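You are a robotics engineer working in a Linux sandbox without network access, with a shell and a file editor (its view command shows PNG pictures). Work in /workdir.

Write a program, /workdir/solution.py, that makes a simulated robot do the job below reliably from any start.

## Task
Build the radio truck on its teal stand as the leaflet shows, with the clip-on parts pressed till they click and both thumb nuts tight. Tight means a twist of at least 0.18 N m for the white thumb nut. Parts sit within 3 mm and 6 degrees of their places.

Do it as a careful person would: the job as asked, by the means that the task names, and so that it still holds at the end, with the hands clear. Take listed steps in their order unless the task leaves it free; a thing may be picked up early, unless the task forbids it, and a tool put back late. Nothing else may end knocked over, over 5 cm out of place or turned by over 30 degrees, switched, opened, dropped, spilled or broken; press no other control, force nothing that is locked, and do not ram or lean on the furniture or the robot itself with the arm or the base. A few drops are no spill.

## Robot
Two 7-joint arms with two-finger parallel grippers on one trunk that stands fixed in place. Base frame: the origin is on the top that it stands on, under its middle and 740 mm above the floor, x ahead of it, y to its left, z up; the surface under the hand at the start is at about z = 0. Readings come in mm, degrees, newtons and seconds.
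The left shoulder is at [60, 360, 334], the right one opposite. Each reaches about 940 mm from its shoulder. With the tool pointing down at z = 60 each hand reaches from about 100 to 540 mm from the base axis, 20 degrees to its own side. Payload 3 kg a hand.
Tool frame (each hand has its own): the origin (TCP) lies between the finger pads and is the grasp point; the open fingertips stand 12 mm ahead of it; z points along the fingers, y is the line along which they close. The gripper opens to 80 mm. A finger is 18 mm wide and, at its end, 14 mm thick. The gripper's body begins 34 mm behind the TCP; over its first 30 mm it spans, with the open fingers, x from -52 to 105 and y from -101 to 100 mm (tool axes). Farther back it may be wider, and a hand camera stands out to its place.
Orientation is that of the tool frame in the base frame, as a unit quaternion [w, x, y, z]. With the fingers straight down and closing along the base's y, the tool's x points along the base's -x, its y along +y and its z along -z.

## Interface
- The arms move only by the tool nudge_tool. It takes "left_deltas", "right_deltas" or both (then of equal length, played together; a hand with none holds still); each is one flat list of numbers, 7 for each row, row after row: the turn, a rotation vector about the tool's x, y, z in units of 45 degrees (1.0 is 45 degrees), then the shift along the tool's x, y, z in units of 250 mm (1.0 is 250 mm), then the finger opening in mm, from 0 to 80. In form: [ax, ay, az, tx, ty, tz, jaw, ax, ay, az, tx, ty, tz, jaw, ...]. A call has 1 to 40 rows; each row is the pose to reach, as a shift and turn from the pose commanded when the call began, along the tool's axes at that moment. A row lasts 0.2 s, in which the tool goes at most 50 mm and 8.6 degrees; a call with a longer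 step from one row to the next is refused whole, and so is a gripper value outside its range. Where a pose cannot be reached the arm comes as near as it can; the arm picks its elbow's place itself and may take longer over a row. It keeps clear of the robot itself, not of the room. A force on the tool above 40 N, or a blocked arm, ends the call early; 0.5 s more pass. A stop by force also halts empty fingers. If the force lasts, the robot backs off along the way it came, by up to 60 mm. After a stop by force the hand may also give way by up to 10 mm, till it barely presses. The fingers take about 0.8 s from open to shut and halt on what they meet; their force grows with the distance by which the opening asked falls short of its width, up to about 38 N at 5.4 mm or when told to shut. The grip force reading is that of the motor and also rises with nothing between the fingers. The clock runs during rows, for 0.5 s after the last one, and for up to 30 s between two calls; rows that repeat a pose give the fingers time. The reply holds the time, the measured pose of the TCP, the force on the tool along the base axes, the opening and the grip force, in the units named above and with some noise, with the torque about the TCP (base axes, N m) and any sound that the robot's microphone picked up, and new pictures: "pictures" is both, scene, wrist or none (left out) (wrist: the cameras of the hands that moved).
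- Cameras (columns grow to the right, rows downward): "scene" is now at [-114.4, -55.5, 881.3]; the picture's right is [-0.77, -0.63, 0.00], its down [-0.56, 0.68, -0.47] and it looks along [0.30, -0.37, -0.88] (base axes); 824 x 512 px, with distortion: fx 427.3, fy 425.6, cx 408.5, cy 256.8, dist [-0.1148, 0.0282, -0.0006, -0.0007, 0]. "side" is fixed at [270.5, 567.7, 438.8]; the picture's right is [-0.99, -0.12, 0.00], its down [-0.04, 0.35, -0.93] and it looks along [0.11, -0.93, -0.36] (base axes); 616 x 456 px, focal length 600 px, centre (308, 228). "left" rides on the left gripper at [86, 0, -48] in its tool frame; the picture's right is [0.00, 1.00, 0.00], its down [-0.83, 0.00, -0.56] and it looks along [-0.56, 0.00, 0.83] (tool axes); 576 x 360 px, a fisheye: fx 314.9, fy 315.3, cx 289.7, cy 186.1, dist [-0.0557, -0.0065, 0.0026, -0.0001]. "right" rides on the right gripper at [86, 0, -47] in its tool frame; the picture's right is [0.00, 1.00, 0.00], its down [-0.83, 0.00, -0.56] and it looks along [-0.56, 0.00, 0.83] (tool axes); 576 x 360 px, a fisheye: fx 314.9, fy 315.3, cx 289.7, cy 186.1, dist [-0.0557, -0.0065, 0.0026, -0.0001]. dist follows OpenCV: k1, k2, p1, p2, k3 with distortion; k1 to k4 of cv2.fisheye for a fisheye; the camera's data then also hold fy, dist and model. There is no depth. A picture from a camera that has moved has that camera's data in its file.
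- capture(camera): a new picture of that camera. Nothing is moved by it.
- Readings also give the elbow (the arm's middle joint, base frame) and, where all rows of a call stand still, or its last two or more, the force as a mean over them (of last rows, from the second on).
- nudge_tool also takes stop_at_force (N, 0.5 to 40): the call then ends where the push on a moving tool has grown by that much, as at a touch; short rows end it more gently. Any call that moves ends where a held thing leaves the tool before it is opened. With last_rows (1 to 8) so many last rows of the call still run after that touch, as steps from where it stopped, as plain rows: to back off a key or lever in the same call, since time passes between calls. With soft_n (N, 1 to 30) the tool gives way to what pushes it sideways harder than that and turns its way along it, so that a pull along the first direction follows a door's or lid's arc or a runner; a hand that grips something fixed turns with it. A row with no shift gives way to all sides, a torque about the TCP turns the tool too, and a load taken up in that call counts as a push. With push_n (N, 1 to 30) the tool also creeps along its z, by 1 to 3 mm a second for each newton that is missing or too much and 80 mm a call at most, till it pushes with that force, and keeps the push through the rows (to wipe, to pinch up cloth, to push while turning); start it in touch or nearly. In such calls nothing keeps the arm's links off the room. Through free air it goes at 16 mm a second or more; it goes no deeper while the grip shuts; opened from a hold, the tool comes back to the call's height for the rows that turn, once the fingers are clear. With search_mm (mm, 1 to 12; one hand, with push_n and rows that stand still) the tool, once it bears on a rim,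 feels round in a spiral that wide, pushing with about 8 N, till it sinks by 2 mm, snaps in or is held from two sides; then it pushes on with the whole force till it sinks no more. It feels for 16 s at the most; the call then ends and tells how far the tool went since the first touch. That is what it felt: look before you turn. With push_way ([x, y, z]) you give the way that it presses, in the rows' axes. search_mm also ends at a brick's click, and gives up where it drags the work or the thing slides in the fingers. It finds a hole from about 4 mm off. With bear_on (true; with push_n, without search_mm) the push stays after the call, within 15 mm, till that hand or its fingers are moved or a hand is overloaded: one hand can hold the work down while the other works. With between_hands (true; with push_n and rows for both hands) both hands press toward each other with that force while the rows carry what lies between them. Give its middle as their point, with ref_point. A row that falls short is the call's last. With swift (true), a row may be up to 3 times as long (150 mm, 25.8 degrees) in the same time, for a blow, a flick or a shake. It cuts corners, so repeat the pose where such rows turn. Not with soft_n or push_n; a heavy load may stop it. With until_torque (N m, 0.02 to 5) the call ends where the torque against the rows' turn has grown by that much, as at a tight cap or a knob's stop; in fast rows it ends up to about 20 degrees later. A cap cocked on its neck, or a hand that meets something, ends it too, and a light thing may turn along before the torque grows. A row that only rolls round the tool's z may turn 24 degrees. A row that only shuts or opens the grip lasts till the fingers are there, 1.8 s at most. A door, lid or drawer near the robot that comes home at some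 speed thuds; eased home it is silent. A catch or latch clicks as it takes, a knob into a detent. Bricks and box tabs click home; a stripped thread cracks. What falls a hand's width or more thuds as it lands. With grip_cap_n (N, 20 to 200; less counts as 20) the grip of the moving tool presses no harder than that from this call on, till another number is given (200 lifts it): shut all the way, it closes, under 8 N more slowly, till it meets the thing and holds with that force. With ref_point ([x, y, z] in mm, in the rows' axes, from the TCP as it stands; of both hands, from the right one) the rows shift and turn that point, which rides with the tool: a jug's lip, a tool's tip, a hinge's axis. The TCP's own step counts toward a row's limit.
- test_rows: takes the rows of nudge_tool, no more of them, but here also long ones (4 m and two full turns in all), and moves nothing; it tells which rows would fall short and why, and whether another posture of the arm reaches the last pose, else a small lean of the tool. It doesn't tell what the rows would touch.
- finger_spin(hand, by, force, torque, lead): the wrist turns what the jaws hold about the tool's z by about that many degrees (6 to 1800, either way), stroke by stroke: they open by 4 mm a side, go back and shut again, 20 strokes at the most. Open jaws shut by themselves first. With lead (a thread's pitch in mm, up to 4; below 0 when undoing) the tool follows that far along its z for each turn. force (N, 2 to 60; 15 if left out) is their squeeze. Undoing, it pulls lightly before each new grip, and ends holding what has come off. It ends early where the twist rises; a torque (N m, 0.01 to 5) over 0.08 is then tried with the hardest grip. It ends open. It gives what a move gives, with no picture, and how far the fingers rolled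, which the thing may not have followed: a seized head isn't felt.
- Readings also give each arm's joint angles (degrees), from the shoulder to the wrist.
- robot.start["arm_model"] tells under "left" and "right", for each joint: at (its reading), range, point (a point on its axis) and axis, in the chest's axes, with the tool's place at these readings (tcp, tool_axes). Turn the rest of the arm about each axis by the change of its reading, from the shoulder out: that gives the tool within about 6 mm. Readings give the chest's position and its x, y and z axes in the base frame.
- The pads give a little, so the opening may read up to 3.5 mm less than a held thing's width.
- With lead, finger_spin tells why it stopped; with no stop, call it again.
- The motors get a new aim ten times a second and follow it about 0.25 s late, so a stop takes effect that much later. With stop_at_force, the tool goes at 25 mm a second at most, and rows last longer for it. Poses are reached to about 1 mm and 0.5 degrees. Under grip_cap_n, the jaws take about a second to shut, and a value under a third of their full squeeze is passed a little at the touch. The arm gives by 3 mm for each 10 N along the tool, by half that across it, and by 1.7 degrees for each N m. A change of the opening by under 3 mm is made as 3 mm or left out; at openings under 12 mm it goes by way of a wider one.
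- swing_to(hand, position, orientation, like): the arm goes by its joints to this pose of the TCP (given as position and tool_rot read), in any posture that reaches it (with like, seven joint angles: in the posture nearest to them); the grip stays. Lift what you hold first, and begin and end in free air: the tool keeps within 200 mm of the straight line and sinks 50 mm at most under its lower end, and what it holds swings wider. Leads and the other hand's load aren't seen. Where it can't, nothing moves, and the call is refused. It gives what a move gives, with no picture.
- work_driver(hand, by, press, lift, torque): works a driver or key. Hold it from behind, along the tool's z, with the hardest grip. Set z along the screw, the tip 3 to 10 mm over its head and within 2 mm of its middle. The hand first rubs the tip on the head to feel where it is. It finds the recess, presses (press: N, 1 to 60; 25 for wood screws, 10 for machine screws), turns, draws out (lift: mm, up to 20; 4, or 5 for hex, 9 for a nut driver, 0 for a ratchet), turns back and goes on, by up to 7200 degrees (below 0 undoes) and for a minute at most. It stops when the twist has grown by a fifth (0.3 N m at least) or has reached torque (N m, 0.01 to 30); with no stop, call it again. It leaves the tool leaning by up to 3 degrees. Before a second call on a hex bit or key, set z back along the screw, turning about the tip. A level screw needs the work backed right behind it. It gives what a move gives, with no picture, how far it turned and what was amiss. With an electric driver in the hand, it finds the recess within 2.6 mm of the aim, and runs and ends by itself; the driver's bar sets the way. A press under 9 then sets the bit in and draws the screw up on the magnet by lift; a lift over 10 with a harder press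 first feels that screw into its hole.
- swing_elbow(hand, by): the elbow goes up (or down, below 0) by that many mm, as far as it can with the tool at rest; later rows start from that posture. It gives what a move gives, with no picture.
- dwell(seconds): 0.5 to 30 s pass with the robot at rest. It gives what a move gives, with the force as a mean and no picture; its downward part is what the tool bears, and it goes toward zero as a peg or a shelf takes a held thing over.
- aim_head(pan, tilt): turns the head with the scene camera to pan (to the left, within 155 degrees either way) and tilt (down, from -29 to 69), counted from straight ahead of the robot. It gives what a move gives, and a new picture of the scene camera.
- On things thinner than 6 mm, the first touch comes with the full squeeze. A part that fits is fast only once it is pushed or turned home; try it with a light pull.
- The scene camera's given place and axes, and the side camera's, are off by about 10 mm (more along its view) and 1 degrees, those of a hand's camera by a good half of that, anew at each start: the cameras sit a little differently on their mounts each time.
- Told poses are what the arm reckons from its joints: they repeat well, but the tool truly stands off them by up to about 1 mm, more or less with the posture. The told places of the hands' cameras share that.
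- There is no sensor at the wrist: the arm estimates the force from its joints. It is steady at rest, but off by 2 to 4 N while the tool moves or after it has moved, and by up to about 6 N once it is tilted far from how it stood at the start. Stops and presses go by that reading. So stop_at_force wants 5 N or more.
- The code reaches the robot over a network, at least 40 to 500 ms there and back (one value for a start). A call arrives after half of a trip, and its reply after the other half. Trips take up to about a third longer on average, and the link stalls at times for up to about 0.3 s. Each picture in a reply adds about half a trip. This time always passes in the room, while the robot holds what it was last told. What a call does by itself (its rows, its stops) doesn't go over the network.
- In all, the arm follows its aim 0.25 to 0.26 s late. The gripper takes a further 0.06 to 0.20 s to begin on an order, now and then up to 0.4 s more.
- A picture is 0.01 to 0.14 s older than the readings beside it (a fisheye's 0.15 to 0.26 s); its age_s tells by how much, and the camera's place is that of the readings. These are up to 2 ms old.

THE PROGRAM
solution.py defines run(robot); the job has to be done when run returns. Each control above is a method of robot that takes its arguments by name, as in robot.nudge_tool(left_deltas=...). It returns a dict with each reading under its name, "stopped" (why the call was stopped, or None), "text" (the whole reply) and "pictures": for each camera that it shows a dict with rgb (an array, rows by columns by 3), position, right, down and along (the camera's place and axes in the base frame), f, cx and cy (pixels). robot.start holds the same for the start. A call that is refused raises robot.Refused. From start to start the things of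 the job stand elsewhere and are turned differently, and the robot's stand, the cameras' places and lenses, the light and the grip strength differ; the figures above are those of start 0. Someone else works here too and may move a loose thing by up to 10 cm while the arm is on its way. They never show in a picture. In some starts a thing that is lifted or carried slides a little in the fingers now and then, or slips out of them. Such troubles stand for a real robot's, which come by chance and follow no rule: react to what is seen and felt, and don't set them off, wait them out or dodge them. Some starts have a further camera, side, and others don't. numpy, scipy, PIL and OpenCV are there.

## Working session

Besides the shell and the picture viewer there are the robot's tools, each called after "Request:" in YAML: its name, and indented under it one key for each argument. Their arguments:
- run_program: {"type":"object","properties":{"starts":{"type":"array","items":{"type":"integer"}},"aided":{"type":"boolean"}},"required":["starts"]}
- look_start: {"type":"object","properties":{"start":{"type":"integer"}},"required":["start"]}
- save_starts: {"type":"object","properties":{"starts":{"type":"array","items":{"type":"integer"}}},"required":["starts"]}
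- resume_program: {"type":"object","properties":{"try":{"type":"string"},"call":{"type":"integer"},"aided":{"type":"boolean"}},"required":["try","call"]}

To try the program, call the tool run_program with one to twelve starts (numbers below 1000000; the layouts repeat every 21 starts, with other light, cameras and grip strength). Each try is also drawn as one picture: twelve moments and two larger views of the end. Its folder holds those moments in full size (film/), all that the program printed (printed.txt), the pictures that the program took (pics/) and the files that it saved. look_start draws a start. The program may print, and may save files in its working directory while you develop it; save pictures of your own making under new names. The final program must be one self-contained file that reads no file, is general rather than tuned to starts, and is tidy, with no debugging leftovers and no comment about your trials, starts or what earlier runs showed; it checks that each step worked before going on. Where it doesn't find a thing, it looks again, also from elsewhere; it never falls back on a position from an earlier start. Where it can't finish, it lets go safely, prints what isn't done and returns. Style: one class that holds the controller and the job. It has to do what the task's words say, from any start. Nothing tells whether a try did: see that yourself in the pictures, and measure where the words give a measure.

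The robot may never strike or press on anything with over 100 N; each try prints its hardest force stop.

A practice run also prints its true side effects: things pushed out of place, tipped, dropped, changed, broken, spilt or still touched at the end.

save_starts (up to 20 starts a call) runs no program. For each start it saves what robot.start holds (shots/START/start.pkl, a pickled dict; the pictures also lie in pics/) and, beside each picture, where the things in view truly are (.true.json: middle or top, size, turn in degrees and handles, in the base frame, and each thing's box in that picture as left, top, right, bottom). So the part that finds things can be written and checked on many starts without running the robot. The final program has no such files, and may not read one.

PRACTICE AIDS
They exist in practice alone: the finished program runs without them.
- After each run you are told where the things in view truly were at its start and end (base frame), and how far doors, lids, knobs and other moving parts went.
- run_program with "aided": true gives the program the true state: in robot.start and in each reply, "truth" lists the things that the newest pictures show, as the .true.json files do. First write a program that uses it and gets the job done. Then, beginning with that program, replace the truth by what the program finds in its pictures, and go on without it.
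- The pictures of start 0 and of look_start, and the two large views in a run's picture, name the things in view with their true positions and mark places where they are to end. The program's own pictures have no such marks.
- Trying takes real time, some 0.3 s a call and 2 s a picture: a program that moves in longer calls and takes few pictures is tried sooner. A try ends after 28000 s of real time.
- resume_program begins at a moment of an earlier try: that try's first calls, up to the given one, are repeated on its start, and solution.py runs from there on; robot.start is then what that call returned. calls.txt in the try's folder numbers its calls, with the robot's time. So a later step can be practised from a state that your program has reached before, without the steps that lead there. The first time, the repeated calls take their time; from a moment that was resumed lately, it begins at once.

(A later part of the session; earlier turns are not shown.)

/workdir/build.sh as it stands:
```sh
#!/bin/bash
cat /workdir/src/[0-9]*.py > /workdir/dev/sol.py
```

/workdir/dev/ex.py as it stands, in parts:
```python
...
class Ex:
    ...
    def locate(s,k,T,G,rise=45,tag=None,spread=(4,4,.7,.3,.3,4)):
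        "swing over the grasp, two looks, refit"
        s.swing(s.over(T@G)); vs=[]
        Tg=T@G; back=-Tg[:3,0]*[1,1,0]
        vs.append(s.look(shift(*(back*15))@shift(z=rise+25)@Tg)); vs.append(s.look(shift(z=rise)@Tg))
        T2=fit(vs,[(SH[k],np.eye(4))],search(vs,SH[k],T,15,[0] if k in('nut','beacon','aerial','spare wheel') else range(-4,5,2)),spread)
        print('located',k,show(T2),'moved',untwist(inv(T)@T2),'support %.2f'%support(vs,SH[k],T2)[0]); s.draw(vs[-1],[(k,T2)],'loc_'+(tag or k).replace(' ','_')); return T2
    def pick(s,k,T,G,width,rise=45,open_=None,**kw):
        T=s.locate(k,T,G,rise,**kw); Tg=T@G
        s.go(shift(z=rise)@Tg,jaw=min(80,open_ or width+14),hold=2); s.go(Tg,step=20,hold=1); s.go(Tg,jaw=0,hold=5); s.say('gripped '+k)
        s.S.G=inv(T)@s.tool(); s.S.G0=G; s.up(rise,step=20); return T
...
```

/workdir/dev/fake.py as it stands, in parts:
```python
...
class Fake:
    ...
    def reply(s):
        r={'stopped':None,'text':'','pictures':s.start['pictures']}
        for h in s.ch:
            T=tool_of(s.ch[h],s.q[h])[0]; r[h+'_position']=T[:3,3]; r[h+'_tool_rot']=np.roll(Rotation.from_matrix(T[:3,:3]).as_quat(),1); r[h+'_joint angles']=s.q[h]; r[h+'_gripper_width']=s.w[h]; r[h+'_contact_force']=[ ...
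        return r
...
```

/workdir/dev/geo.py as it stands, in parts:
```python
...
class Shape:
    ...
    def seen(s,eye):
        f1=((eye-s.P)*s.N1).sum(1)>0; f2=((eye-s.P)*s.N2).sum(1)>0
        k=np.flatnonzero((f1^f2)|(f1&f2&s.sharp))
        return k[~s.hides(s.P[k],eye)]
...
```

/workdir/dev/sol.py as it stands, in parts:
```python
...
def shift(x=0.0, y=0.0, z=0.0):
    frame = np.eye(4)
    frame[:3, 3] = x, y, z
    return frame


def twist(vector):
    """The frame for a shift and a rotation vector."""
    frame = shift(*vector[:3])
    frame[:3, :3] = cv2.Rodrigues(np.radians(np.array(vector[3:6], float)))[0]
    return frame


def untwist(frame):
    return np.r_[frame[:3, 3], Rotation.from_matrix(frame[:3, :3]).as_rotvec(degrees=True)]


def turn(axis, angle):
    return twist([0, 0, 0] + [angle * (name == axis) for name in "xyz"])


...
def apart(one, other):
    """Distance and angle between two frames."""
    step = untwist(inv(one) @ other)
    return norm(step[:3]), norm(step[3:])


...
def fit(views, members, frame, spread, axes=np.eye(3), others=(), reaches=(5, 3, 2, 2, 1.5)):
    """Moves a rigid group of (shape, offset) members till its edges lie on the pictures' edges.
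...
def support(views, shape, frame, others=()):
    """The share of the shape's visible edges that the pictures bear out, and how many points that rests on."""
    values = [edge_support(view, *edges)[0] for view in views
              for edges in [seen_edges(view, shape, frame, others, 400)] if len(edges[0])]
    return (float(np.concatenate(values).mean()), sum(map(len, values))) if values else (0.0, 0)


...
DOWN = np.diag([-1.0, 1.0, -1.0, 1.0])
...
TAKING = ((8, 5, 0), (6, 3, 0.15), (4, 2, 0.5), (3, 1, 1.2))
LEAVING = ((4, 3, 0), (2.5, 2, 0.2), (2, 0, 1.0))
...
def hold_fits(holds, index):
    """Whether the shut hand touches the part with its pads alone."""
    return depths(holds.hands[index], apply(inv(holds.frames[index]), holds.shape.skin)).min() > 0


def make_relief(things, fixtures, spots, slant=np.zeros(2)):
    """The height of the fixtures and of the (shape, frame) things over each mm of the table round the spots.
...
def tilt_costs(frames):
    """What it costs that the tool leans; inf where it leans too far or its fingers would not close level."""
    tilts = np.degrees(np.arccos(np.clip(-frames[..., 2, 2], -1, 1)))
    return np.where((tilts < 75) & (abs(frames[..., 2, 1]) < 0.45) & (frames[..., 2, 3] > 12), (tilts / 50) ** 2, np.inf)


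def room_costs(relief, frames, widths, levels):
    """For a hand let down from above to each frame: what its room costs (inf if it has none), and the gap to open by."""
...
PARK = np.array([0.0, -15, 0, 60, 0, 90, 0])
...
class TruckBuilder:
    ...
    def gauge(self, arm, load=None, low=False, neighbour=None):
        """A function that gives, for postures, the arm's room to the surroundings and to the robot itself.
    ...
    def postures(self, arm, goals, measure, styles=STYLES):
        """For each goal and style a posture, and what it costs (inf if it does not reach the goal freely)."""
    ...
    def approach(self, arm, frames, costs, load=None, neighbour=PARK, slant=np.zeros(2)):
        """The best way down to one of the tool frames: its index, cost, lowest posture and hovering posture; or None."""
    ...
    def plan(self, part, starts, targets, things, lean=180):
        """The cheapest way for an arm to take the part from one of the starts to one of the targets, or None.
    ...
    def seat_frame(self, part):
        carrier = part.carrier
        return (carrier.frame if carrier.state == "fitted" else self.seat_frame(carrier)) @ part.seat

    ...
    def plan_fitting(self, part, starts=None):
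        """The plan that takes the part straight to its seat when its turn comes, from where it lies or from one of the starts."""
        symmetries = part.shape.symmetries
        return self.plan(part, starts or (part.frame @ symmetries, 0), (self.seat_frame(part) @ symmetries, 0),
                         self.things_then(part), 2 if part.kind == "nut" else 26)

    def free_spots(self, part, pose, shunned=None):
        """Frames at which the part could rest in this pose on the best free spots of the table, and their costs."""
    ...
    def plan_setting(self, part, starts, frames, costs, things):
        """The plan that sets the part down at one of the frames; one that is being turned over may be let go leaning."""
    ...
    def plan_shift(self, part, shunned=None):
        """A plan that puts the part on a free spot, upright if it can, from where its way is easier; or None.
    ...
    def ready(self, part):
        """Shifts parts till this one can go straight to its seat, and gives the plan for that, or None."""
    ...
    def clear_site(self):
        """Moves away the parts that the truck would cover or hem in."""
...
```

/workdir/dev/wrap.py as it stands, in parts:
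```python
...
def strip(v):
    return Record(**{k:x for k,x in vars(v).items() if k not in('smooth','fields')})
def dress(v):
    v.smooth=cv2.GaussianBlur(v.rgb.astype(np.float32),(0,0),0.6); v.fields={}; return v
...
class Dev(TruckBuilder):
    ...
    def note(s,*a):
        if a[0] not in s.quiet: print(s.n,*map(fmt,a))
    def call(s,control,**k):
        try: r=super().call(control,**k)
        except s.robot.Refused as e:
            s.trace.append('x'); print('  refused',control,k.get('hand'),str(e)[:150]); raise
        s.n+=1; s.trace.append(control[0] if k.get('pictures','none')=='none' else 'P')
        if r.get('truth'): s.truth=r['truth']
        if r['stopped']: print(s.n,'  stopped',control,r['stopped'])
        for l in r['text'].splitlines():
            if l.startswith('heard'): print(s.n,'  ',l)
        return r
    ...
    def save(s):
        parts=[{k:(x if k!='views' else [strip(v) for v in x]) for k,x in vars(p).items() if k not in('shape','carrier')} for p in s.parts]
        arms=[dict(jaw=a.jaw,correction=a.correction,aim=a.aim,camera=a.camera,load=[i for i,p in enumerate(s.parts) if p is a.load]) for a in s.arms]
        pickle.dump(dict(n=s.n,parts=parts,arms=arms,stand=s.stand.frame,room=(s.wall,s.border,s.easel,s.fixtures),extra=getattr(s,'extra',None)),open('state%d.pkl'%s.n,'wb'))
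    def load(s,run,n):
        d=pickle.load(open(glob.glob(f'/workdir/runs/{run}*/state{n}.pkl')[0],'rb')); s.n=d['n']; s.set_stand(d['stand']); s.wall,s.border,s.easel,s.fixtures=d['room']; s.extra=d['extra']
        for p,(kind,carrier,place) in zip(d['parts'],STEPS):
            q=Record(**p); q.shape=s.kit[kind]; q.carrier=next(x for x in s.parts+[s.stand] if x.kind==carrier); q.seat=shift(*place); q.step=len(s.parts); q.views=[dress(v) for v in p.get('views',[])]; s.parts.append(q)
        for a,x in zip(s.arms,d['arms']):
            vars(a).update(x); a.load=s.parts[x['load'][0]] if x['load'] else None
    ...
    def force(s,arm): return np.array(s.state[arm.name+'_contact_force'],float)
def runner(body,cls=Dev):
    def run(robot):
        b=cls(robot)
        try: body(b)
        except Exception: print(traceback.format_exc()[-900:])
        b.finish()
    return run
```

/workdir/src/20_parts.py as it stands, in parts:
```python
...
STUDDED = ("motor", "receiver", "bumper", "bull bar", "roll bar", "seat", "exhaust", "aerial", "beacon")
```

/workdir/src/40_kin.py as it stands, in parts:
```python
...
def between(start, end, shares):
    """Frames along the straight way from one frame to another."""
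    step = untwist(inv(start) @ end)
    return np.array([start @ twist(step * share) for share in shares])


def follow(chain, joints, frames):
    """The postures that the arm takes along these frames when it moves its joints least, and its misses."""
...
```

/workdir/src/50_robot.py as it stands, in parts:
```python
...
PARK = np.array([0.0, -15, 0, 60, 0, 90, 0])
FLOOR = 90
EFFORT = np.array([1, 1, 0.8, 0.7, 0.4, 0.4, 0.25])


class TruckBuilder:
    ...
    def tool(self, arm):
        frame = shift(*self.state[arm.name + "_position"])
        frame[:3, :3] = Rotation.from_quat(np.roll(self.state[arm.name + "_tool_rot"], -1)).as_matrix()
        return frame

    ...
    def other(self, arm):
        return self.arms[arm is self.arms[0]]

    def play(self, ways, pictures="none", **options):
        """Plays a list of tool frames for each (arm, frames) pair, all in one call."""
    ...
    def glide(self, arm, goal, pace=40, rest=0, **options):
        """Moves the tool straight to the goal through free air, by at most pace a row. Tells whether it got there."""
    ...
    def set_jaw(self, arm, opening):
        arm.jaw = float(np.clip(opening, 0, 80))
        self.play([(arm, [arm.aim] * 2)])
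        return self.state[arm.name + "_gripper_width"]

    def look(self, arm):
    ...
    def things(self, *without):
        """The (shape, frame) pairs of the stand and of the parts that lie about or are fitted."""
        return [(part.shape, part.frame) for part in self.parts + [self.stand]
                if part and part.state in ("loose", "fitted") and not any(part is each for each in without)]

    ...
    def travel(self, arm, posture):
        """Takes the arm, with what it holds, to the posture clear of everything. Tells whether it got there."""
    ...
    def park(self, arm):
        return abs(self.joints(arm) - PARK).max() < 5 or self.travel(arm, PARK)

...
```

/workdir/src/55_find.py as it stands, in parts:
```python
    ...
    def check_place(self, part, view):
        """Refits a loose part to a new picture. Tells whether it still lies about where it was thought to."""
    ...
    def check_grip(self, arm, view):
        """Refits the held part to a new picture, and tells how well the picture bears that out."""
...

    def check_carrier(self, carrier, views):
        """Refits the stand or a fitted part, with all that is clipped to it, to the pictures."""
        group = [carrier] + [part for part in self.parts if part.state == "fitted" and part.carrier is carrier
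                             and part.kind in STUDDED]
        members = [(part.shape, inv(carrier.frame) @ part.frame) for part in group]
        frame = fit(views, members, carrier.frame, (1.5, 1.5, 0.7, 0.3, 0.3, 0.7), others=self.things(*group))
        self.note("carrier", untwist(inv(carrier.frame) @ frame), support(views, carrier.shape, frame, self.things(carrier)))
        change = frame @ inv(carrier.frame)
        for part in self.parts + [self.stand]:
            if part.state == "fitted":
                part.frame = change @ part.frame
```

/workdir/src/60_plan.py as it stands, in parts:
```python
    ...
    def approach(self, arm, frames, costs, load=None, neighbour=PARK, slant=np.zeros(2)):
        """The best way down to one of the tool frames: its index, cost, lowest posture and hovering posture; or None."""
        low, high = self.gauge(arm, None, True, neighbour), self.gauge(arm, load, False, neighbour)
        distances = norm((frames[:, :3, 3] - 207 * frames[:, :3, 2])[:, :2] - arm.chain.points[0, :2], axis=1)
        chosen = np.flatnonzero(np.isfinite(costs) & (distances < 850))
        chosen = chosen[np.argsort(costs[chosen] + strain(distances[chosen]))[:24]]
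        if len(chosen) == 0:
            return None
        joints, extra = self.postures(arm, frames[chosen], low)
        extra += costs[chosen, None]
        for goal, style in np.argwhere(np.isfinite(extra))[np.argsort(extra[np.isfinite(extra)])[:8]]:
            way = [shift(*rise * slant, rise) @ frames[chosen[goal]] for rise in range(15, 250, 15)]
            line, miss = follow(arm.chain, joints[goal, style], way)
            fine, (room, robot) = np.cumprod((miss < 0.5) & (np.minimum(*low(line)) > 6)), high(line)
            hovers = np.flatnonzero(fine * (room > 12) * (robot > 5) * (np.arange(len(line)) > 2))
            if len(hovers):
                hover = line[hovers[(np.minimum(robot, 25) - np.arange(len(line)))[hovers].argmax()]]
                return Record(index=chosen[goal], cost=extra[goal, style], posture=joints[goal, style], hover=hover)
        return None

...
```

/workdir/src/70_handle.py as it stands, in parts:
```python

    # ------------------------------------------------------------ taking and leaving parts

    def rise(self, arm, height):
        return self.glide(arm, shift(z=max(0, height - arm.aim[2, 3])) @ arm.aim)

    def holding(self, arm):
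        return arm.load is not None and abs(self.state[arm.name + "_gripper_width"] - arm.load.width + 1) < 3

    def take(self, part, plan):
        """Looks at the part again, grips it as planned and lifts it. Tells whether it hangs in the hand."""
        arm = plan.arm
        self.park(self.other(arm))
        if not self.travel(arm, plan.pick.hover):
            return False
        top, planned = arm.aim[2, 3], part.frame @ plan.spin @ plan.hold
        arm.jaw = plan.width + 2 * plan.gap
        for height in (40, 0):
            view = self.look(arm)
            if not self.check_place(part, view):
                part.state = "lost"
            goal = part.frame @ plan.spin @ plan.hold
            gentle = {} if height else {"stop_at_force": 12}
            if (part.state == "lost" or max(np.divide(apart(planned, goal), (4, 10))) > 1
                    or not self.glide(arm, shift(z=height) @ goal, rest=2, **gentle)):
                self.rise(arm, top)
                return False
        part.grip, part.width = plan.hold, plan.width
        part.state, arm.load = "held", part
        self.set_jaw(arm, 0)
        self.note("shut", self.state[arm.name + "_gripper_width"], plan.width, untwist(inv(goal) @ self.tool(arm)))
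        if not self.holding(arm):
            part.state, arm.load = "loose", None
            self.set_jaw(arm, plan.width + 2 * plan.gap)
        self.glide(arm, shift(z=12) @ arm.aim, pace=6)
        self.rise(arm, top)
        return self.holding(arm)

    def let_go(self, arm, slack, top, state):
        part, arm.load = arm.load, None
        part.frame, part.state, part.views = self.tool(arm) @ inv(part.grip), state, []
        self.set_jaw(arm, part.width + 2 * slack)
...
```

```bash
cd /workdir; python3 - <<'E'
import re
p='src/70_handle.py'; s=open(p).read()
s='''
    # ------------------------------------------------------------ taking and leaving parts

    def rise(self, arm, height, slant=np.zeros(2)):
        climb = max(0, height - arm.aim[2, 3])
        return self.glide(arm, shift(*climb * slant, climb) @ arm.aim)

    def holding(self, arm):
        return arm.load is not None and abs(self.state[arm.name + "_gripper_width"] - arm.load.width + 1) < 3

    def take(self, part, plan):
        """Looks at the part again, grips it as planned and lifts it. Tells whether it hangs in the hand."""
        arm, planned = plan.arm, plan.start @ plan.hold
        part.frame = plan.start
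        self.park(self.other(arm))
        if not self.travel(arm, plan.pick.hover):
            return False
        top, arm.jaw = arm.aim[2, 3], plan.width + 2 * plan.gap
        for height in (40, 0):
            if not self.check_place(part, self.look(arm)):
                part.state = "lost"
            goal = part.frame @ plan.hold
            gentle = {} if height else {"stop_at_force": 12}
            if (part.state == "lost" or max(np.divide(apart(planned, goal), (4, 10))) > 1
                    or not self.glide(arm, shift(*height * plan.slant, height) @ goal, rest=2, **gentle)):
                self.rise(arm, top, plan.slant)
                return False
        self.set_jaw(arm, 0)
        miss = untwist(inv(goal) @ self.tool(arm))
        part.grip, part.width = plan.hold @ twist(miss * [1, 0, 1, 0, 1, 0]), plan.width
        part.state, arm.load = "held", part
        self.note("shut", self.state[arm.name + "_gripper_width"], plan.width, miss)
        if not self.holding(arm):
            part.state, arm.load = "loose", None
            self.set_jaw(arm, plan.width + 2 * plan.gap)
        self.glide(arm, shift(*9 * plan.slant, 12) @ arm.aim, pace=6)
        self.rise(arm, top, plan.slant)
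        return self.holding(arm)

    def let_go(self, arm, slack, top, state, frame):
        part, arm.load = arm.load, None
        part.frame, part.state, part.views = frame, state, []
        self.set_jaw(arm, part.width + 2 * slack)
        self.glide(arm, shift(z=15) @ arm.aim, pace=8)
        self.rise(arm, top)

    def put_down(self, arm, plan):
        """Sets the held part down on the table as planned."""
        part = arm.load
        if not self.travel(arm, plan.place.hover) or not self.holding(arm):
            return False
        top = arm.aim[2, 3]
        self.check_grip(arm, self.look(arm))
        goal = plan.target @ part.grip
        self.glide(arm, shift(z=14) @ goal)
        self.glide(arm, shift(z=-0.5) @ goal, rest=2, stop_at_force=9)
        self.let_go(arm, plan.slack, top, "loose", plan.rest)
        return True

    def move(self, part, plan):
        if self.take(part, plan):
            self.put_down(plan.arm, plan)
'''
open(p,'w').write(s)
p='src/55_find.py'; s=open(p).read()
i=s.index('    def check_carrier')
s=s[:i]+'''    def locate(self, part, views):
        """The part's seat as the pictures show it, by its carrier and all that is clipped to that."""
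        carrier = part.carrier
        group = [carrier] + [each for each in self.parts if each.state == "fitted" and each.carrier is carrier
                             and each.kind in STUDDED]
        members = [(each.shape, inv(carrier.frame) @ each.frame) for each in group]
        frame = fit(views, members, carrier.frame, (1.5, 1.5, 0.7, 0.3, 0.3, 0.7), others=self.things(*group))
        self.note("carrier", untwist(inv(carrier.frame) @ frame), support(views, carrier.shape, frame, self.things(carrier)))
        return frame @ part.seat
'''
open(p,'w').write(s)
open('src/75_seat.py','w').write('''
    # ------------------------------------------------------------ seating parts

    def preview(self, part, plan):
        """Pictures of the seat taken with the empty hand from where it will bring the part, which would hide it."""
        arm, views = plan.arm, []
        self.park(self.other(arm))
        if self.travel(arm, plan.place.hover):
            top, arm.jaw = arm.aim[2, 3], 80
            for height in (60, 30, 15):
                self.glide(arm, shift(z=height + ENTRIES.get(part.kind, 4)) @ plan.target @ plan.hold)
                views.append(self.look(arm))
            self.rise(arm, top)
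        return views

    def align(self, arm, heights, views):
        """Brings the held part down over its seat in stages, looking at both. Gives the seat as it was seen."""
        part = arm.load
        for height in heights:
            view = self.look(arm)
            self.check_grip(arm, view)
            view.blockers.append((part.shape, view.tool @ inv(part.grip)))
            views.append(view)
            seat = self.locate(part, views)
            self.glide(arm, shift(z=height) @ seat @ part.grip, rest=2)
        return seat

    def press(self, arm, goal, force):
        """Pushes down on the goal with about that force, by aiming as far under it as the arm gives, and eases off."""
        self.glide(arm, shift(z=-GIVE * force) @ goal, pace=1.5, rest=2, stop_at_force=min(force + 4, 38))
        lowest = self.tool(arm)
        self.glide(arm, shift(z=lowest[2, 3] - goal[2, 3] + 0.3) @ goal, pace=4, rest=1)
        return lowest
''')
p='src/20_parts.py'; s=open(p).read()
s+='''# How far above its seat a part first meets what it goes on; studs stand 4 mm high.
ENTRIES = {"chassis": 7, "battery": 6, "geared axle": 12, "plain axle": 12, "body": 41, "spare wheel": 27, "nut": 10}
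'''
open(p,'w').write(s)
p='src/50_robot.py'; s=open(p).read()
s=s.replace("FLOOR = 90\n","FLOOR = 90\nGIVE = 0.3\n"); open(p,'w').write(s)
E
./build.sh
cat > dev/xp.py <<'E'
from wrap import *
def rep(b,arm,seat,tag=''):
    part=arm.load
    b.note('  '+tag,'off',untwist(inv(seat)@b.tool(arm)@inv(part.grip)),'F',b.force(arm),'w',b.state[arm.name+'_gripper_width'])
def fetch(b,part,pre=False):
    for k in range(4):
        pl=b.ready(part)
        print('==',part.kind,pl.arm.name,'%.1f'%pl.cost,untwist(pl.hold@inv(DOWN)).round(),pl.gap,pl.slack,'tilt %.0f'%np.degrees(np.arccos(-(pl.target@pl.hold)[2,2])))
        pl.views=b.preview(part,pl) if pre else []
        if b.take(part,pl):
            part.grip=part.shape.symmetries[pl.place.index]@part.grip
            return pl
def bring(b,pl,heights=None):
    a=pl.arm; e=ENTRIES.get(a.load.kind,4)
    assert b.travel(a,pl.place.hover); pl.top=a.aim[2,3]
    seat=b.align(a,heights or (e+25,e+7,e+2),pl.views); rep(b,a,seat,'over'); return seat
def steps(b,a,seat,zs,stop=30):
    for z in zs:
        G=shift(z=z)@seat@a.load.grip; n=int(abs(G[2,3]-a.aim[2,3])/1.5)+1
        r=b.play([(a,list(between(a.aim,G,np.arange(1,n+1)/n))+[G]*2)],stop_at_force=stop); rep(b,a,seat,'z=%g'%z)
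        if r['stopped']: break
def done(b,pl):
    p=pl.arm.load; b.let_go(pl.arm,pl.slack,pl.top,'fitted',b.seat_frame(p)); b.look(pl.arm)
def unplan(b):
    pl=b.extra; pl.arm=[a for a in b.arms if a.name==pl.arm][0]; pl.views=[dress(v) for v in pl.views]; return pl
def keep(b,pl=None):
    b.extra=pl and Record(**{k:(v.name if k=='arm' else [strip(x) for x in v] if k=='views' else v) for k,v in vars(pl).items()}); b.save(); print('saved',b.n)
E
cat > solution.py <<'E'
import sys; sys.path.insert(0,'/workdir/dev')
from xp import *
def body(b):
    b.load('020',72); b.quiet=('place',)
    b.clear_site(); keep(b)
    p=b.parts[0]; pl=fetch(b,p,True); seat=bring(b,pl); keep(b,pl)
    steps(b,pl.arm,seat,(6,4,2,0,-1.5,0.3),12); done(b,pl); keep(b)
run=runner(body)
E
```

```text
(no output)
```

Request:
resume_program:
  try: "020_start1"
  call: 72

```text
start 1: the program ran to its end; ended at 534 s after 179 calls; force stops 0; side effects: none; picture: runs/026_start1/film.png
truly, at the start (base frame, mm): truck chassis middle [195.0, -251.0, 33.0], turned 110.0 degrees; truck battery middle [469.0, 296.0, 9.0], turned -65.0 degrees; plain axle middle [124.0, 156.0, 27.0], turned -150.0 degrees; geared axle middle [359.0, 279.0, 27.0], turned -130.0 degrees; truck body middle [342.0, -358.0, 18.0], turned 83.0 degrees; spare wheel middle [403.0, 153.0, 9.0], turned -148.0 degrees; truck motor middle [425.0, 62.0, 10.0], turned 23.0 degrees; radio receiver middle [214.0, 17.0, 8.0], turned 114.0 degrees; truck bumper middle [328.0, -166.0, 7.0], turned -1.0 degrees; bull bar middle [434.0, -66.0, 13.0], turned -112.0 degrees; white thumb nut middle [402.0, -2.0, 7.0], turned 54.0 degrees; white thumb nut middle [182.0, -33.0, 7.0], turned -31.0 degrees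; truck seat middle [243.0, -70.0, 17.0], turned -95.0 degrees; roll bar middle [219.0, 302.0, 6.0], turned 157.0 degrees; truck aerial middle [469.0, 158.0, 46.0], turned -107.0 degrees; exhaust stack middle [295.0, 126.0, 7.0], turned 124.0 degrees
truly, at the end (base frame, mm): truck chassis middle [195.0, -251.0, 33.0], turned 110.0 degrees; truck battery middle [469.0, 296.0, 9.0], turned -65.0 degrees; plain axle middle [124.0, 156.0, 27.0], turned -150.0 degrees; geared axle middle [359.0, 279.0, 27.0], turned -130.0 degrees; truck body middle [342.0, -358.0, 18.0], turned 83.0 degrees; spare wheel middle [234.0, 202.0, 9.0], turned 91.0 degrees; truck motor middle [425.0, 62.0, 10.0], turned 23.0 degrees; radio receiver middle [461.0, -23.0, 8.0], turned -180.0 degrees; truck bumper middle [385.0, -202.0, 7.0], turned -120.0 degrees; bull bar middle [264.0, -233.0, 20.0], turned 31.0 degrees; white thumb nut middle [458.0, -97.0, 7.0], turned 40.0 degrees; white thumb nut middle [182.0, -33.0, 7.0], turned -31.0 degrees; truck seat middle [432.0, -173.0, 17.0], turned 150.0 degrees; roll bar middle [219.0, 302.0, 6.0], turned 157.0 degrees; truck aerial middle [469.0, 158.0, 46.0], turned -107.0 degrees; exhaust stack middle [402.0, -427.0, 7.0], turned 0.0 degrees
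81 shut 33.80 33.80 [0.3 0.2 -0.3 -0.0 -0.1 0.1]
85 grip [-1.3 0.1 -0.4 -0.1 -2.2 0.1] [0.46 107]
97 shut 37.40 39.20 [-0.1 0.2 -0.5 -0.0 -0.1 0.1]
102 grip [1.4 0.2 0.5 0.2 -2.9 -0.2] [0.42 236]
104   stopped nudge_tool stopped in row 2 (left hand): the force on the tool changed by as much as was asked; the commanded pose now lies on the row's line, as far along as the tool got
116 shut 53.30 53.60 [-0.3 -0.5 0.1 -0.1 -0.1 0.0]
121 grip [-0.6 -0.1 -0.3 0.1 0.8 -0.0] [0.40 242]
123   stopped nudge_tool stopped in row 3 (right hand): the force on the tool changed by as much as was asked; the commanded pose now lies on the row's line, as far along as the tool got
135 shut 31.70 31.60 [0.1 0.2 0.4 0.0 0.1 0.1]
139 grip [-0.1 0.6 -0.2 -0.0 -0.3 -0.1] [0.69 148]
152 shut 14.00 14.60 [-0.6 0.3 -0.2 -0.1 -0.0 0.3]
156 grip [-0.4 0.1 -0.4 -0.0 0.5 0.0] [0.42 41]
  refused swing_to left it found no way there; nothing moved
  refused swing_to left it found no way there; nothing moved
198 shut 13.00 14 [0.3 0.0 0.3 -0.1 -0.0 0.3]
203 grip [-0.2 0.0 -0.1 -0.0 0.4 0.0] [0.19 53]
214 shut 24.70 25.80 [-0.1 0.0 0.2 -0.0 0.2 -0.1]
218 grip [-1.0 -0.1 -0.1 -0.0 1.4 -0.0] [0.63 79]
232 shut 57.20 57.60 [-0.1 0.4 0.0 0.1 -0.3 0.1]
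236 grip [-0.1 0.4 -0.6 -0.1 -0.0 -0.1] [0.64 173]
saved 241
Traceback (most recent call last):
  File "/workdir/dev/wrap.py", line 52, in run
    try: body(b)
         ~~~~^^^
  File "solution.py", line 6, in body
    p=b.parts[0]; pl=fetch(b,p,True); seat=bring(b,pl); keep(b,pl)
                     ~~~~~^^^^^^^^^^
  File "/workdir/dev/xp.py", line 8, in fetch
    print('==',part.kind,pl.arm.name,'%.1f'%pl.cost,untwist(pl.hold@inv(DOWN)).round(),pl.gap,pl.slack,'tilt %.0f'%np.degrees(np.arccos(-(pl.target@pl.hold)[2,2])))
                         ^^^^^^
AttributeError: 'NoneType' object has no attribute 'arm'

calls 249 197 s
```

```bash
cd /workdir; tail -22 runs/026_start1/calls.txt | cut -c1-150; grep -n -i refus runs/026_start1/calls.txt | cut -c1-200; ls runs/026_start1; cat dev/t_why.py; cat dev/t_plan.py | head -40
```

```text
228 483.5 s nudge_tool
229 485.8 s nudge_tool
230 487.0 s nudge_tool
231 490.3 s nudge_tool
232 492.2 s nudge_tool
233 493.3 s nudge_tool
234 494.7 s nudge_tool
235 498.6 s swing_to
236 499.7 s nudge_tool
237 501.2 s nudge_tool
238 503.0 s nudge_tool
239 504.4 s nudge_tool
240 505.5 s nudge_tool
241 506.9 s nudge_tool
242 520.6 s swing_to
243 523.2 s nudge_tool
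244 524.7 s nudge_tool
245 526.5 s nudge_tool
246 528.9 s nudge_tool
247 530.0 s nudge_tool
248 532.3 s nudge_tool
249 533.7 s nudge_tool
calls.txt
film
film.png
pics
printed.txt
solution.py
state241.pkl
views.pkl
from t_all import *
def why(b,part,targets,around=None,there=None,lean=180,tag=''):
    h=b.holds[part.kind]; picks,places=part.frame@part.shape.symmetries[:,None]@h.frames,targets[:,None]@h.frames
    ex=np.where(-places[...,2,2]<np.cos(np.radians(lean)),np.inf,0)
    bd=h.costs+tilt_costs(picks).min(0)+(tilt_costs(places)+ex).min(0); g=np.flatnonzero(np.isfinite(bd))
    A=make_relief(b.things() if around is None else around,b.fixtures,picks[:,::7].reshape(-1,4,4)); B=make_relief(b.things(part) if there is None else there,b.fixtures,places[:,::7].reshape(-1,4,4))
    g=np.random.default_rng(0).permutation(g)[:max(60,2400//len(picks))]
    t,_=room_costs(A,picks[:,g],h.widths[g],TAKING); l,_=room_costs(B,places[:,g],h.widths[g],LEAVING); f=np.array([hold_fits(h,i) for i in g])
    ft,fl=np.isfinite(t).any(0)&f,np.isfinite(l).any(0)&f; s=''
    for a in b.arms:
        s+=' %s pick %d place %d'%(a.name,sum(b.approach(a,picks[:,g[i]],t[:,i],(part.shape,inv(h.frames[g[i]])),PARK) is not None for i in np.flatnonzero(ft)[:20]),sum(b.approach(a,places[:,g[i]],l[:,i],(part.shape,inv(h.frames[g[i]])),PARK) is not None for i in np.flatnonzero(fl)[:20]))
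    print(tag,part.kind,part.frame[:3,3].round(),'n',len(g),'take',ft.sum(),'leave',fl.sum(),'all',(ft&fl).sum(),s,flush=True)
def fail(n,i):
    b=setup2(n)
    for q,(f,s) in zip(b.parts,pickle.load(open(f'/tmp/fail{n}_{i}.pkl','rb'))): q.frame,q.state=f,s
    return b,b.parts[i]
if __name__=='__main__':
  for a in sys.argv[1:]:
    n,i=map(int,a.split('_')); b,p=fail(n,i); why(b,p,b.seat_frame(p)@p.shape.symmetries,lean=26 if p.frame[2,2]>0.9 else 180,tag=a)
from sv import *
from fake import Fake
import sys
def setup(n):
    b=TruckBuilder(Fake(n)); b.find_stand(); x,y=b.stand.frame[:2,3]
    x=275 if x<312 else 325; y=round(y/50)*50; b.set_stand(shift(x,y)@turn('z',-90))
    TF=true_frames(n,b.kit); P=np.array([T[:2,3] for k,T in TF]); far=P[P[:,0]>x+185,1]-y
    lo=max([-215]+[v+35 for v in far if v<0]); hi=min([215]+[v-35 for v in far if v>0])
    b.set_room(y-540,[(x+190,y+lo,y+hi),(x+190,y+385,y+900)],y+365)
    b.parts=[Record(kind=k,shape=b.kit[k],frame=T,state='loose') for k,T in TF]
    for a in b.arms: b.robot.q[a.name]=PARK.copy()
    b.state.update(b.robot.reply())
    return b
if __name__=='__main__':
  for n in map(int,sys.argv[1:]):
    b=setup(n); F={'stand':b.stand.frame}; out=[]; t0=time.time()
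    for k,par,p in STEPS:
        T=F[par]@shift(*p); F[k]=T
        part=next((q for q in b.parts if q.kind==k and q.state=='loose'),None)
        if part is None: part=Record(kind=k,shape=b.kit[k],frame=shift(b.stand.frame[0,3]-120,b.stand.frame[1,3]*0.3+150),state='loose'); b.parts.append(part)
        t=time.time(); pl=b.plan(part,T@part.shape.symmetries,b.arms)
        out.append('%s %s'%(k[:5],'%s%.1f'%(pl.arm.name[0],pl.cost) if pl else '--')+('(%.0fs)'%(time.time()-t) if time.time()-t>8 else ''))
        part.frame,part.state=T,'fitted'
    print(n,b.stand.frame[:2,3],'%.0fs'%(time.time()-t0),'|'.join(out),flush=True)
```

View /workdir/runs/026_start1/film.png

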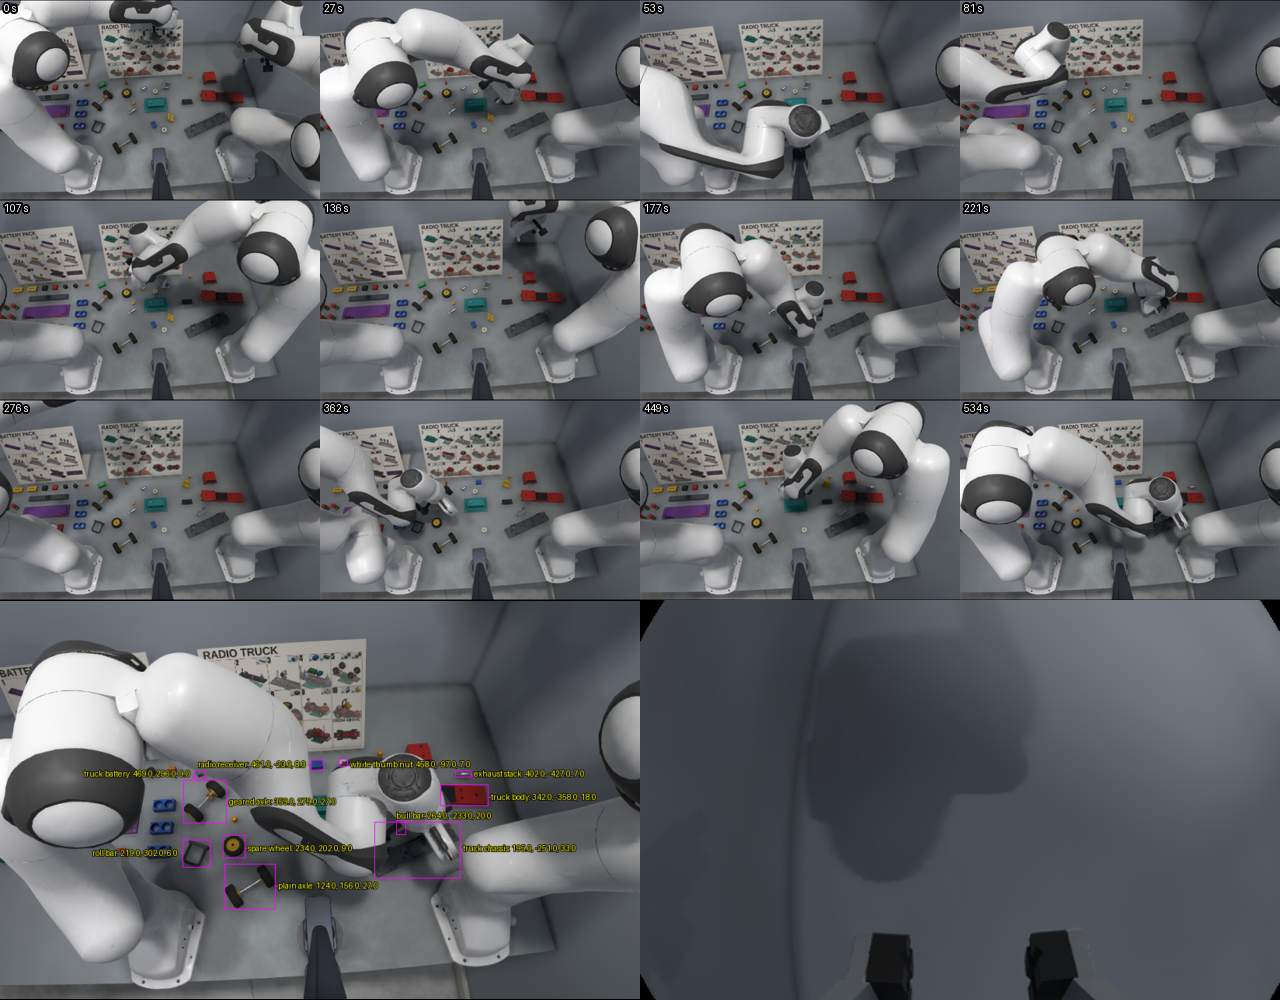

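```bash
cd /workdir; sed -i "s/s.trace.append('x'); print/s.trace.append('x'); s.refusals=getattr(s,'refusals',0)+1; print/" dev/wrap.py; sed -n 165,200p runs/026_start1/calls.txt | tr '\n' ';' | cut -c1-900; cat > dev/off.py <<'E'
from wrap import *
from fake import Fake
def offline(run,n,start=None):
    d=glob.glob(f'/workdir/runs/{run}*')[0]; b=Dev(Fake((start if start is not None else int(d.split('start')[-1]))%21)); b.load(run,n)
    for a in b.arms: b.robot.q[a.name]=PARK.copy()
    b.state.update(b.robot.reply()); return b
def why(b,part,targets,around=None,there=None,lean=180,tag=''):
    h=b.holds[part.kind]; starts=part.frame@part.shape.symmetries; picks,places=starts[:,None]@h.frames,targets[:,None]@h.frames
    ex=np.where(-places[...,2,2]<np.cos(np.radians(lean)),np.inf,0)
    bd=h.costs+tilt_costs(picks).min(0)+(tilt_costs(places)+ex).min(0); g=np.flatnonzero(np.isfinite(bd))
    sp=lambda F:np.vstack([F[:,:2,3]-part.shape.radius-30,F[:,:2,3]+part.shape.radius+30])
    A=make_relief(b.things(part) if around is None else around,b.fixtures,sp(starts)); B=make_relief(b.things(part) if there is None else there,b.fixtures,sp(targets))
    g=np.random.default_rng(0).permutation(g)[:max(60,2400//len(picks))]
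    t,_=room_costs(A,picks[:,g],h.widths[g],TAKING); l,_=room_costs(B,places[:,g],h.widths[g],LEAVING); f=np.array([hold_fits(h,i) for i in g])
    ft,fl=np.isfinite(t).any(0)&f,np.isfinite(l).any(0)&f; s=''
    for a in b.arms:
        s+=' %s pick %d place %d'%(a.name,sum(b.approach(a,picks[:,g[i]],t[:,i],(part.shape,inv(h.frames[g[i]])),PARK) is not None for i in np.flatnonzero(ft)[:20]),sum(b.approach(a,places[:,g[i]],l[:,i],(part.shape,inv(h.frames[g[i]])),PARK) is not None for i in np.flatnonzero(fl)[:20]))
    print(tag,part.kind,part.frame[:3,3].round(),'n',len(g),'take',ft.sum(),'leave',fl.sum(),'all',(ft&fl).sum(),s,flush=True)
E
cd dev; python3 - <<'E'
from off import *
b=offline('026',241); p=b.parts[0]
print([(q.kind[:5],*q.frame[:2,3].round().astype(int).tolist()) for q in b.parts])
pl=b.plan_fitting(p); print(pl and (pl.arm.name,pl.cost,untwist(pl.hold@inv(DOWN))))
why(b,p,b.seat_frame(p)[None])
pl=b.plan_shift(p); print(pl and (pl.arm.name,pl.cost,pl.after,pl.rest[:2,3],untwist(pl.hold@inv(DOWN))))
E
python3 show.py 026 | tail -c 200
```

```text
165 349.1 s swing_to;166 353.5 s nudge_tool;167 355.8 s swing_to;168 357.9 s swing_to;169 359.6 s swing_to;170 361.9 s nudge_tool;171 363.1 s nudge_tool;172 364.5 s nudge_tool;173 366.4 s nudge_tool;174 367.7 s nudge_tool;175 372.0 s nudge_tool;176 373.1 s nudge_tool;177 374.3 s nudge_tool;178 375.5 s nudge_tool;179 377.4 s nudge_tool;180 378.7 s nudge_tool;181 382.8 s nudge_tool;182 383.9 s nudge_tool;183 384.9 s nudge_tool;184 386.1 s nudge_tool;185 387.9 s nudge_tool;186 389.2 s nudge_tool;187 400.2 s nudge_tool;188 402.4 s swing_to;189 404.5 s swing_to;190 406.6 s swing_to;191 409.2 s swing_to;192 411.1 s swing_to;193 413.9 s swing_to;194 415.2 s nudge_tool;195 417.5 s nudge_tool;196 418.7 s nudge_tool;197 422.0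 s nudge_tool;198 423.4 s nudge_tool;199 424.6 s nudge_tool;200 425.9 s nudge_tool;
[('chass', 195, -251), ('motor', 427, 59), ('batte', 468, 296), ('recei', 460, -22), ('geare', 359, 279), ('plain', 124, 156), ('bumpe', 383, -206), ('bull ', 261, -234), ('body', 342, -357), ('spare', 235, 203), ('nut', 460, -97), ('nut', 182, -33), ('roll ', 246, 290), ('seat', 429, -172), ('exhau', 400, -448), ('aeria', 468, 158), ('cab', 458, -311), ('beaco', 310, 203), ('beaco', 485, -205)]
None
 chassis [ 195. -251.   -0.] n 1202 take 40 leave 303 all 40  left pick 1 place 18 right pick 0 place 19
None
[77, 79, 85, 93, 95, 102, 112, 114, 121, 131, 133, 139, 148, 150, 156, 172, 178, 184, 194, 196, 203, 210, 212, 218, 228, 230, 236, 247]
```

```bash
cd /workdir/dev; python3 show.py 026 247 172 178 184 196 203 -c 3 -z 0.8
```

```text
(no output)
```

View /workdir/m1.png

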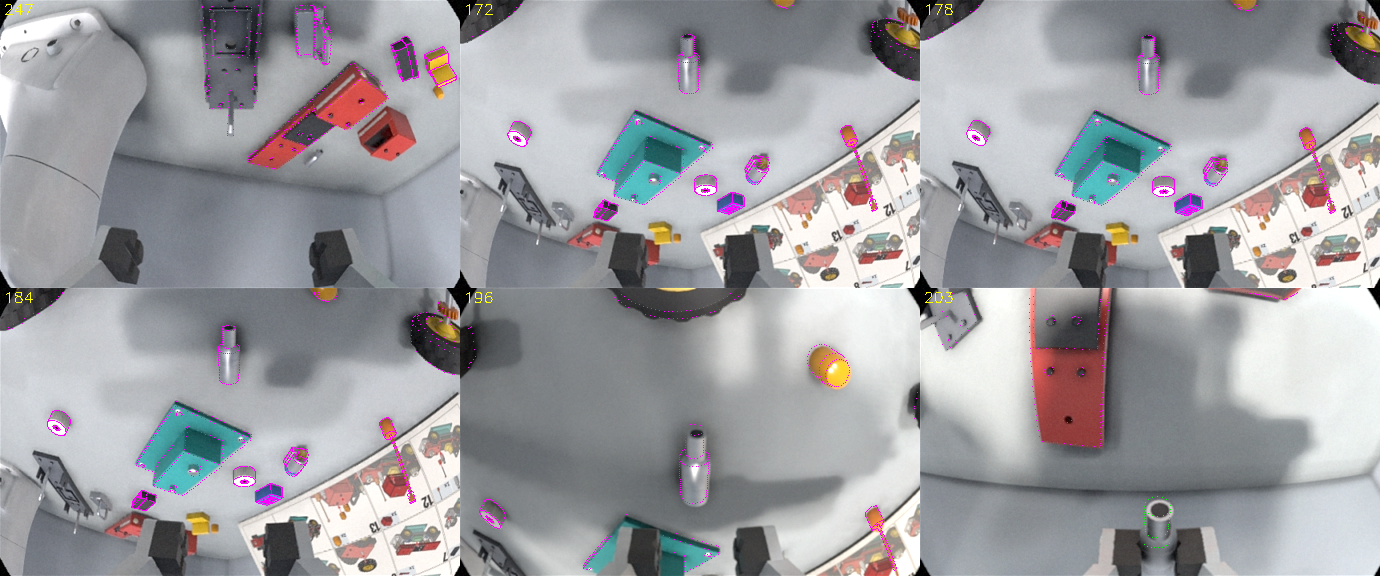

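```bash
cd /workdir
cat > solution.py <<'E'
import sys; sys.path.insert(0,'/workdir/dev')
from xp import *
def body(b):
    b.load('026',241); b.quiet=('place',)
    p=b.parts[0]; q=b.part('bull bar'); fr,co=b.free_spots(q,q.shape.templates[0].pose,p); k=fr[:,1,3]>60; pl=b.plan_setting(q,(q.frame[None],0),fr[k],co[k],b.things(q)); b.move(q,pl)
    pl=fetch(b,p,True); seat=bring(b,pl); keep(b,pl)
    steps(b,pl.arm,seat,(6,4,2,0,-1.5,0.3),12); done(b,pl); keep(b)
run=runner(body)
E
```

```text
(no output)
```

Request:
resume_program:
  try: "026_start1"
  call: 241

```text
start 1: the program ran to its end; ended at 568 s after 26 calls; force stops 0; side effects: none; picture: runs/027_start1/film.png
truly, at the start (base frame, mm): truck chassis middle [195.0, -251.0, 33.0], turned 110.0 degrees; truck battery middle [469.0, 296.0, 9.0], turned -65.0 degrees; plain axle middle [124.0, 156.0, 27.0], turned -150.0 degrees; geared axle middle [359.0, 279.0, 27.0], turned -130.0 degrees; truck body middle [342.0, -358.0, 18.0], turned 83.0 degrees; spare wheel middle [403.0, 153.0, 9.0], turned -148.0 degrees; truck motor middle [425.0, 62.0, 10.0], turned 23.0 degrees; radio receiver middle [214.0, 17.0, 8.0], turned 114.0 degrees; truck bumper middle [328.0, -166.0, 7.0], turned -1.0 degrees; bull bar middle [434.0, -66.0, 13.0], turned -112.0 degrees; white thumb nut middle [402.0, -2.0, 7.0], turned 54.0 degrees; white thumb nut middle [182.0, -33.0, 7.0], turned -31.0 degrees; truck seat middle [243.0, -70.0, 17.0], turned -95.0 degrees; roll bar middle [219.0, 302.0, 6.0], turned 157.0 degrees; truck aerial middle [469.0, 158.0, 46.0], turned -107.0 degrees; exhaust stack middle [295.0, 126.0, 7.0], turned 124.0 degrees
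truly, at the end (base frame, mm): truck chassis middle [195.0, -251.0, 33.0], turned 110.0 degrees; truck battery middle [469.0, 296.0, 9.0], turned -65.0 degrees; plain axle middle [124.0, 156.0, 27.0], turned -150.0 degrees; geared axle middle [359.0, 279.0, 27.0], turned -130.0 degrees; truck body middle [342.0, -358.0, 18.0], turned 83.0 degrees; spare wheel middle [234.0, 202.0, 9.0], turned 91.0 degrees; truck motor middle [425.0, 62.0, 10.0], turned 23.0 degrees; radio receiver middle [461.0, -23.0, 8.0], turned -180.0 degrees; truck bumper middle [385.0, -202.0, 7.0], turned -120.0 degrees; bull bar middle [400.0, 172.0, 20.0], turned 120.0 degrees; white thumb nut middle [458.0, -97.0, 7.0], turned 43.0 degrees; white thumb nut middle [182.0, -33.0, 7.0], turned -31.0 degrees; truck seat middle [432.0, -173.0, 17.0], turned 150.0 degrees; roll bar middle [219.0, 302.0, 6.0], turned 157.0 degrees; truck aerial middle [469.0, 158.0, 46.0], turned -107.0 degrees; exhaust stack middle [401.0, -427.0, 7.0], turned 0.0 degrees
247 shut 57.20 57.20 [-0.4 -0.1 0.0 -0.1 0.0 -0.1]
251 grip [0.6 0.3 -0.1 0.3 0.4 -0.1] [0.55 170]
Traceback (most recent call last):
  File "/workdir/dev/wrap.py", line 52, in run
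    try: body(b)
         ~~~~^^^
  File "solution.py", line 6, in body
    pl=fetch(b,p,True); seat=bring(b,pl); keep(b,pl)
  File "/workdir/dev/xp.py", line 8, in fetch
    print('==',part.kind,pl.arm.name,'%.1f'%pl.cost,untwist(pl.hold@inv(DOWN)).round(),pl.gap,pl.slack,'tilt %.0f'%np.degrees(np.arccos(-(pl.target@pl.hold)[2,2])))
                         ^^^^^^
AttributeError: 'NoneType' object has no attribute 'arm'

calls 267 56 s
```

```bash
cd /workdir/dev; tail -12 ../runs/027_start1/calls.txt | tr '\n' ';'; python3 - <<'E'
from off import *
b=offline('026',241); p=b.parts[0]; b.part('bull bar').frame=shift(400,172)
print(b.mounts.corners.shape)
pl=b.plan_fitting(p); print(pl and (pl.arm.name,pl.cost,untwist(pl.hold@inv(DOWN))))
why(b,p,b.seat_frame(p)[None])
h=b.holds['chassis']; A=make_relief(b.things(p),b.fixtures,np.array([[50,-400],[350,-100]]))
t,g=room_costs(A,p.frame@h.frames,h.widths,TAKING)
ok=[i for i in np.argsort(t+h.costs) if np.isfinite(t[i]) and hold_fits(h,i)]
seen=set()
for i in ok:
    if h.bearings[i] in seen: continue
    seen.add(h.bearings[i]); F=(p.frame@h.frames[i])[None]
    print(untwist(h.frames[i]@inv(DOWN)).round(),t[i].round(2),[(np.round(b.postures(a,F,b.gauge(a,None,True,PARK))[1].min(),1), b.approach(a,F,t[i:i+1],(p.shape,inv(h.frames[i]))) is not None) for a in b.arms])
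E
```

```text
256 534.2 s nudge_tool;257 541.9 s swing_to;258 545.7 s nudge_tool;259 547.1 s nudge_tool;260 549.3 s nudge_tool;261 557.5 s nudge_tool;262 558.9 s nudge_tool;263 560.5 s nudge_tool;264 562.7 s nudge_tool;265 563.8 s nudge_tool;266 566.0 s nudge_tool;267 567.4 s nudge_tool;(424, 3)
None
 chassis [ 195. -251.   -0.] n 1202 take 40 leave 303 all 40  left pick 1 place 18 right pick 0 place 19
[ 36.   0.  14.   0.   0. 180.] 0.15 [(np.float64(0.5), False), (np.float64(1.3), False)]
[21.  0. 16.  0.  8.  0.] 0.02 [(np.float64(0.6), False), (np.float64(1.3), False)]
[ 21.  -0.  16.  13.  -0. 180.] 0.02 [(np.float64(0.6), False), (np.float64(1.3), False)]
[32.  0. 14.  0.  0.  0.] 0.15 [(np.float64(0.5), False), (np.float64(1.3), False)]
[ 23.  -0.  16.  25.  -0. 178.] 0.23 [(np.float64(1.5), False), (np.float64(2.1), False)]
[ 47.   0.  16. -13.   0. 180.] 0.03 [(np.float64(0.5), False), (np.float64(1.4), False)]
[ 20.   0.  18.  37.  -0. 176.] 0.23 [(np.float64(2.2), False), (np.float64(3.0), False)]
[ 50.  -0.  17. -25.   0. 178.] 0.11 [(np.float64(0.8), False), (np.float64(1.7), False)]
[ 50.   0.  17.   0. -16.   0.] 0.11 [(np.float64(0.8), False), (np.float64(1.7), False)]
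```

```bash
cd /workdir/dev; python3 - <<'E'
from off import *
b=offline('026',241); p=b.parts[0]; b.part('bull bar').frame=shift(400,172)
hold=shift(36,0,14)@turn('z',180)@DOWN; F=p.frame@hold; a=b.arms[0]
low,high=b.gauge(a,None,True,PARK),b.gauge(a,(p.shape,inv(hold)),False,PARK)
J,c=b.postures(a,F[None],low); q=J[0,c[0].argmin()]; print(q,c)
line,miss=follow(a.chain,q,[shift(z=r)@F for r in range(15,250,15)]); print(miss.round(1)); print(*low(line),*high(line),sep='\n'); print(line[-1])
E
```

```text
[ 77.99  38.42  -0.01 115.68  -0.05  26.19   7.85] [[0.54  inf 0.83  inf 1.15  inf  inf  inf  inf  inf  inf]]
[0. 0. 0. 0. 0. 0. 0. 0. 0. 0. 0. 0. 0. 0. 0. 0.]
[ 76.69  91.69 106.69 121.69 136.69 151.69 166.69 181.69 196.69 211.69 226.69 241.69 256.69 265.08 265.08 265.08]
[ 38.58  38.42  34.59  32.21  31.38  32.11  29.39  27.73  27.63  19.8    8.15  -2.51 -11.78 -19.15 -24.   -25.78]
[-88.25 -73.25 -58.25 -43.25 -28.25 -13.25   1.75  16.75  31.75  46.75  61.75  76.75  91.75 106.75 121.75 136.75]
[  1.53   1.53   1.53   1.53   1.53   1.53   1.53   1.53   1.53   1.53   1.53  -2.51 -11.78 -19.15 -24.   -25.78]
[ 77.99  12.02   0.   114.94  -0.03  53.33   7.83]
```

```bash
cd /workdir; sed -i 's/(room > 12) \* (robot > 5) \*/(room > 12) * (robot > min(5, robot[0] - 2)) */' src/60_plan.py; ./build.sh; cat > solution.py <<'E'
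import sys; sys.path.insert(0,'/workdir/dev')
from xp import *
def body(b):
    b.load('026',241); b.quiet=('place',); b.n=256; b.part('bull bar').frame=shift(400,172)@turn('z',120)@shift(-4.4)
    for a in b.arms: a.aim=b.tool(a)
    p=b.parts[0]; b.arms[0].jaw=65
    pl=fetch(b,p,True); seat=bring(b,pl); keep(b,pl)
    steps(b,pl.arm,seat,(6,4,2,0,-1.5,0.3),12); done(b,pl); keep(b)
run=runner(body)
E
```

```text
(no output)
```

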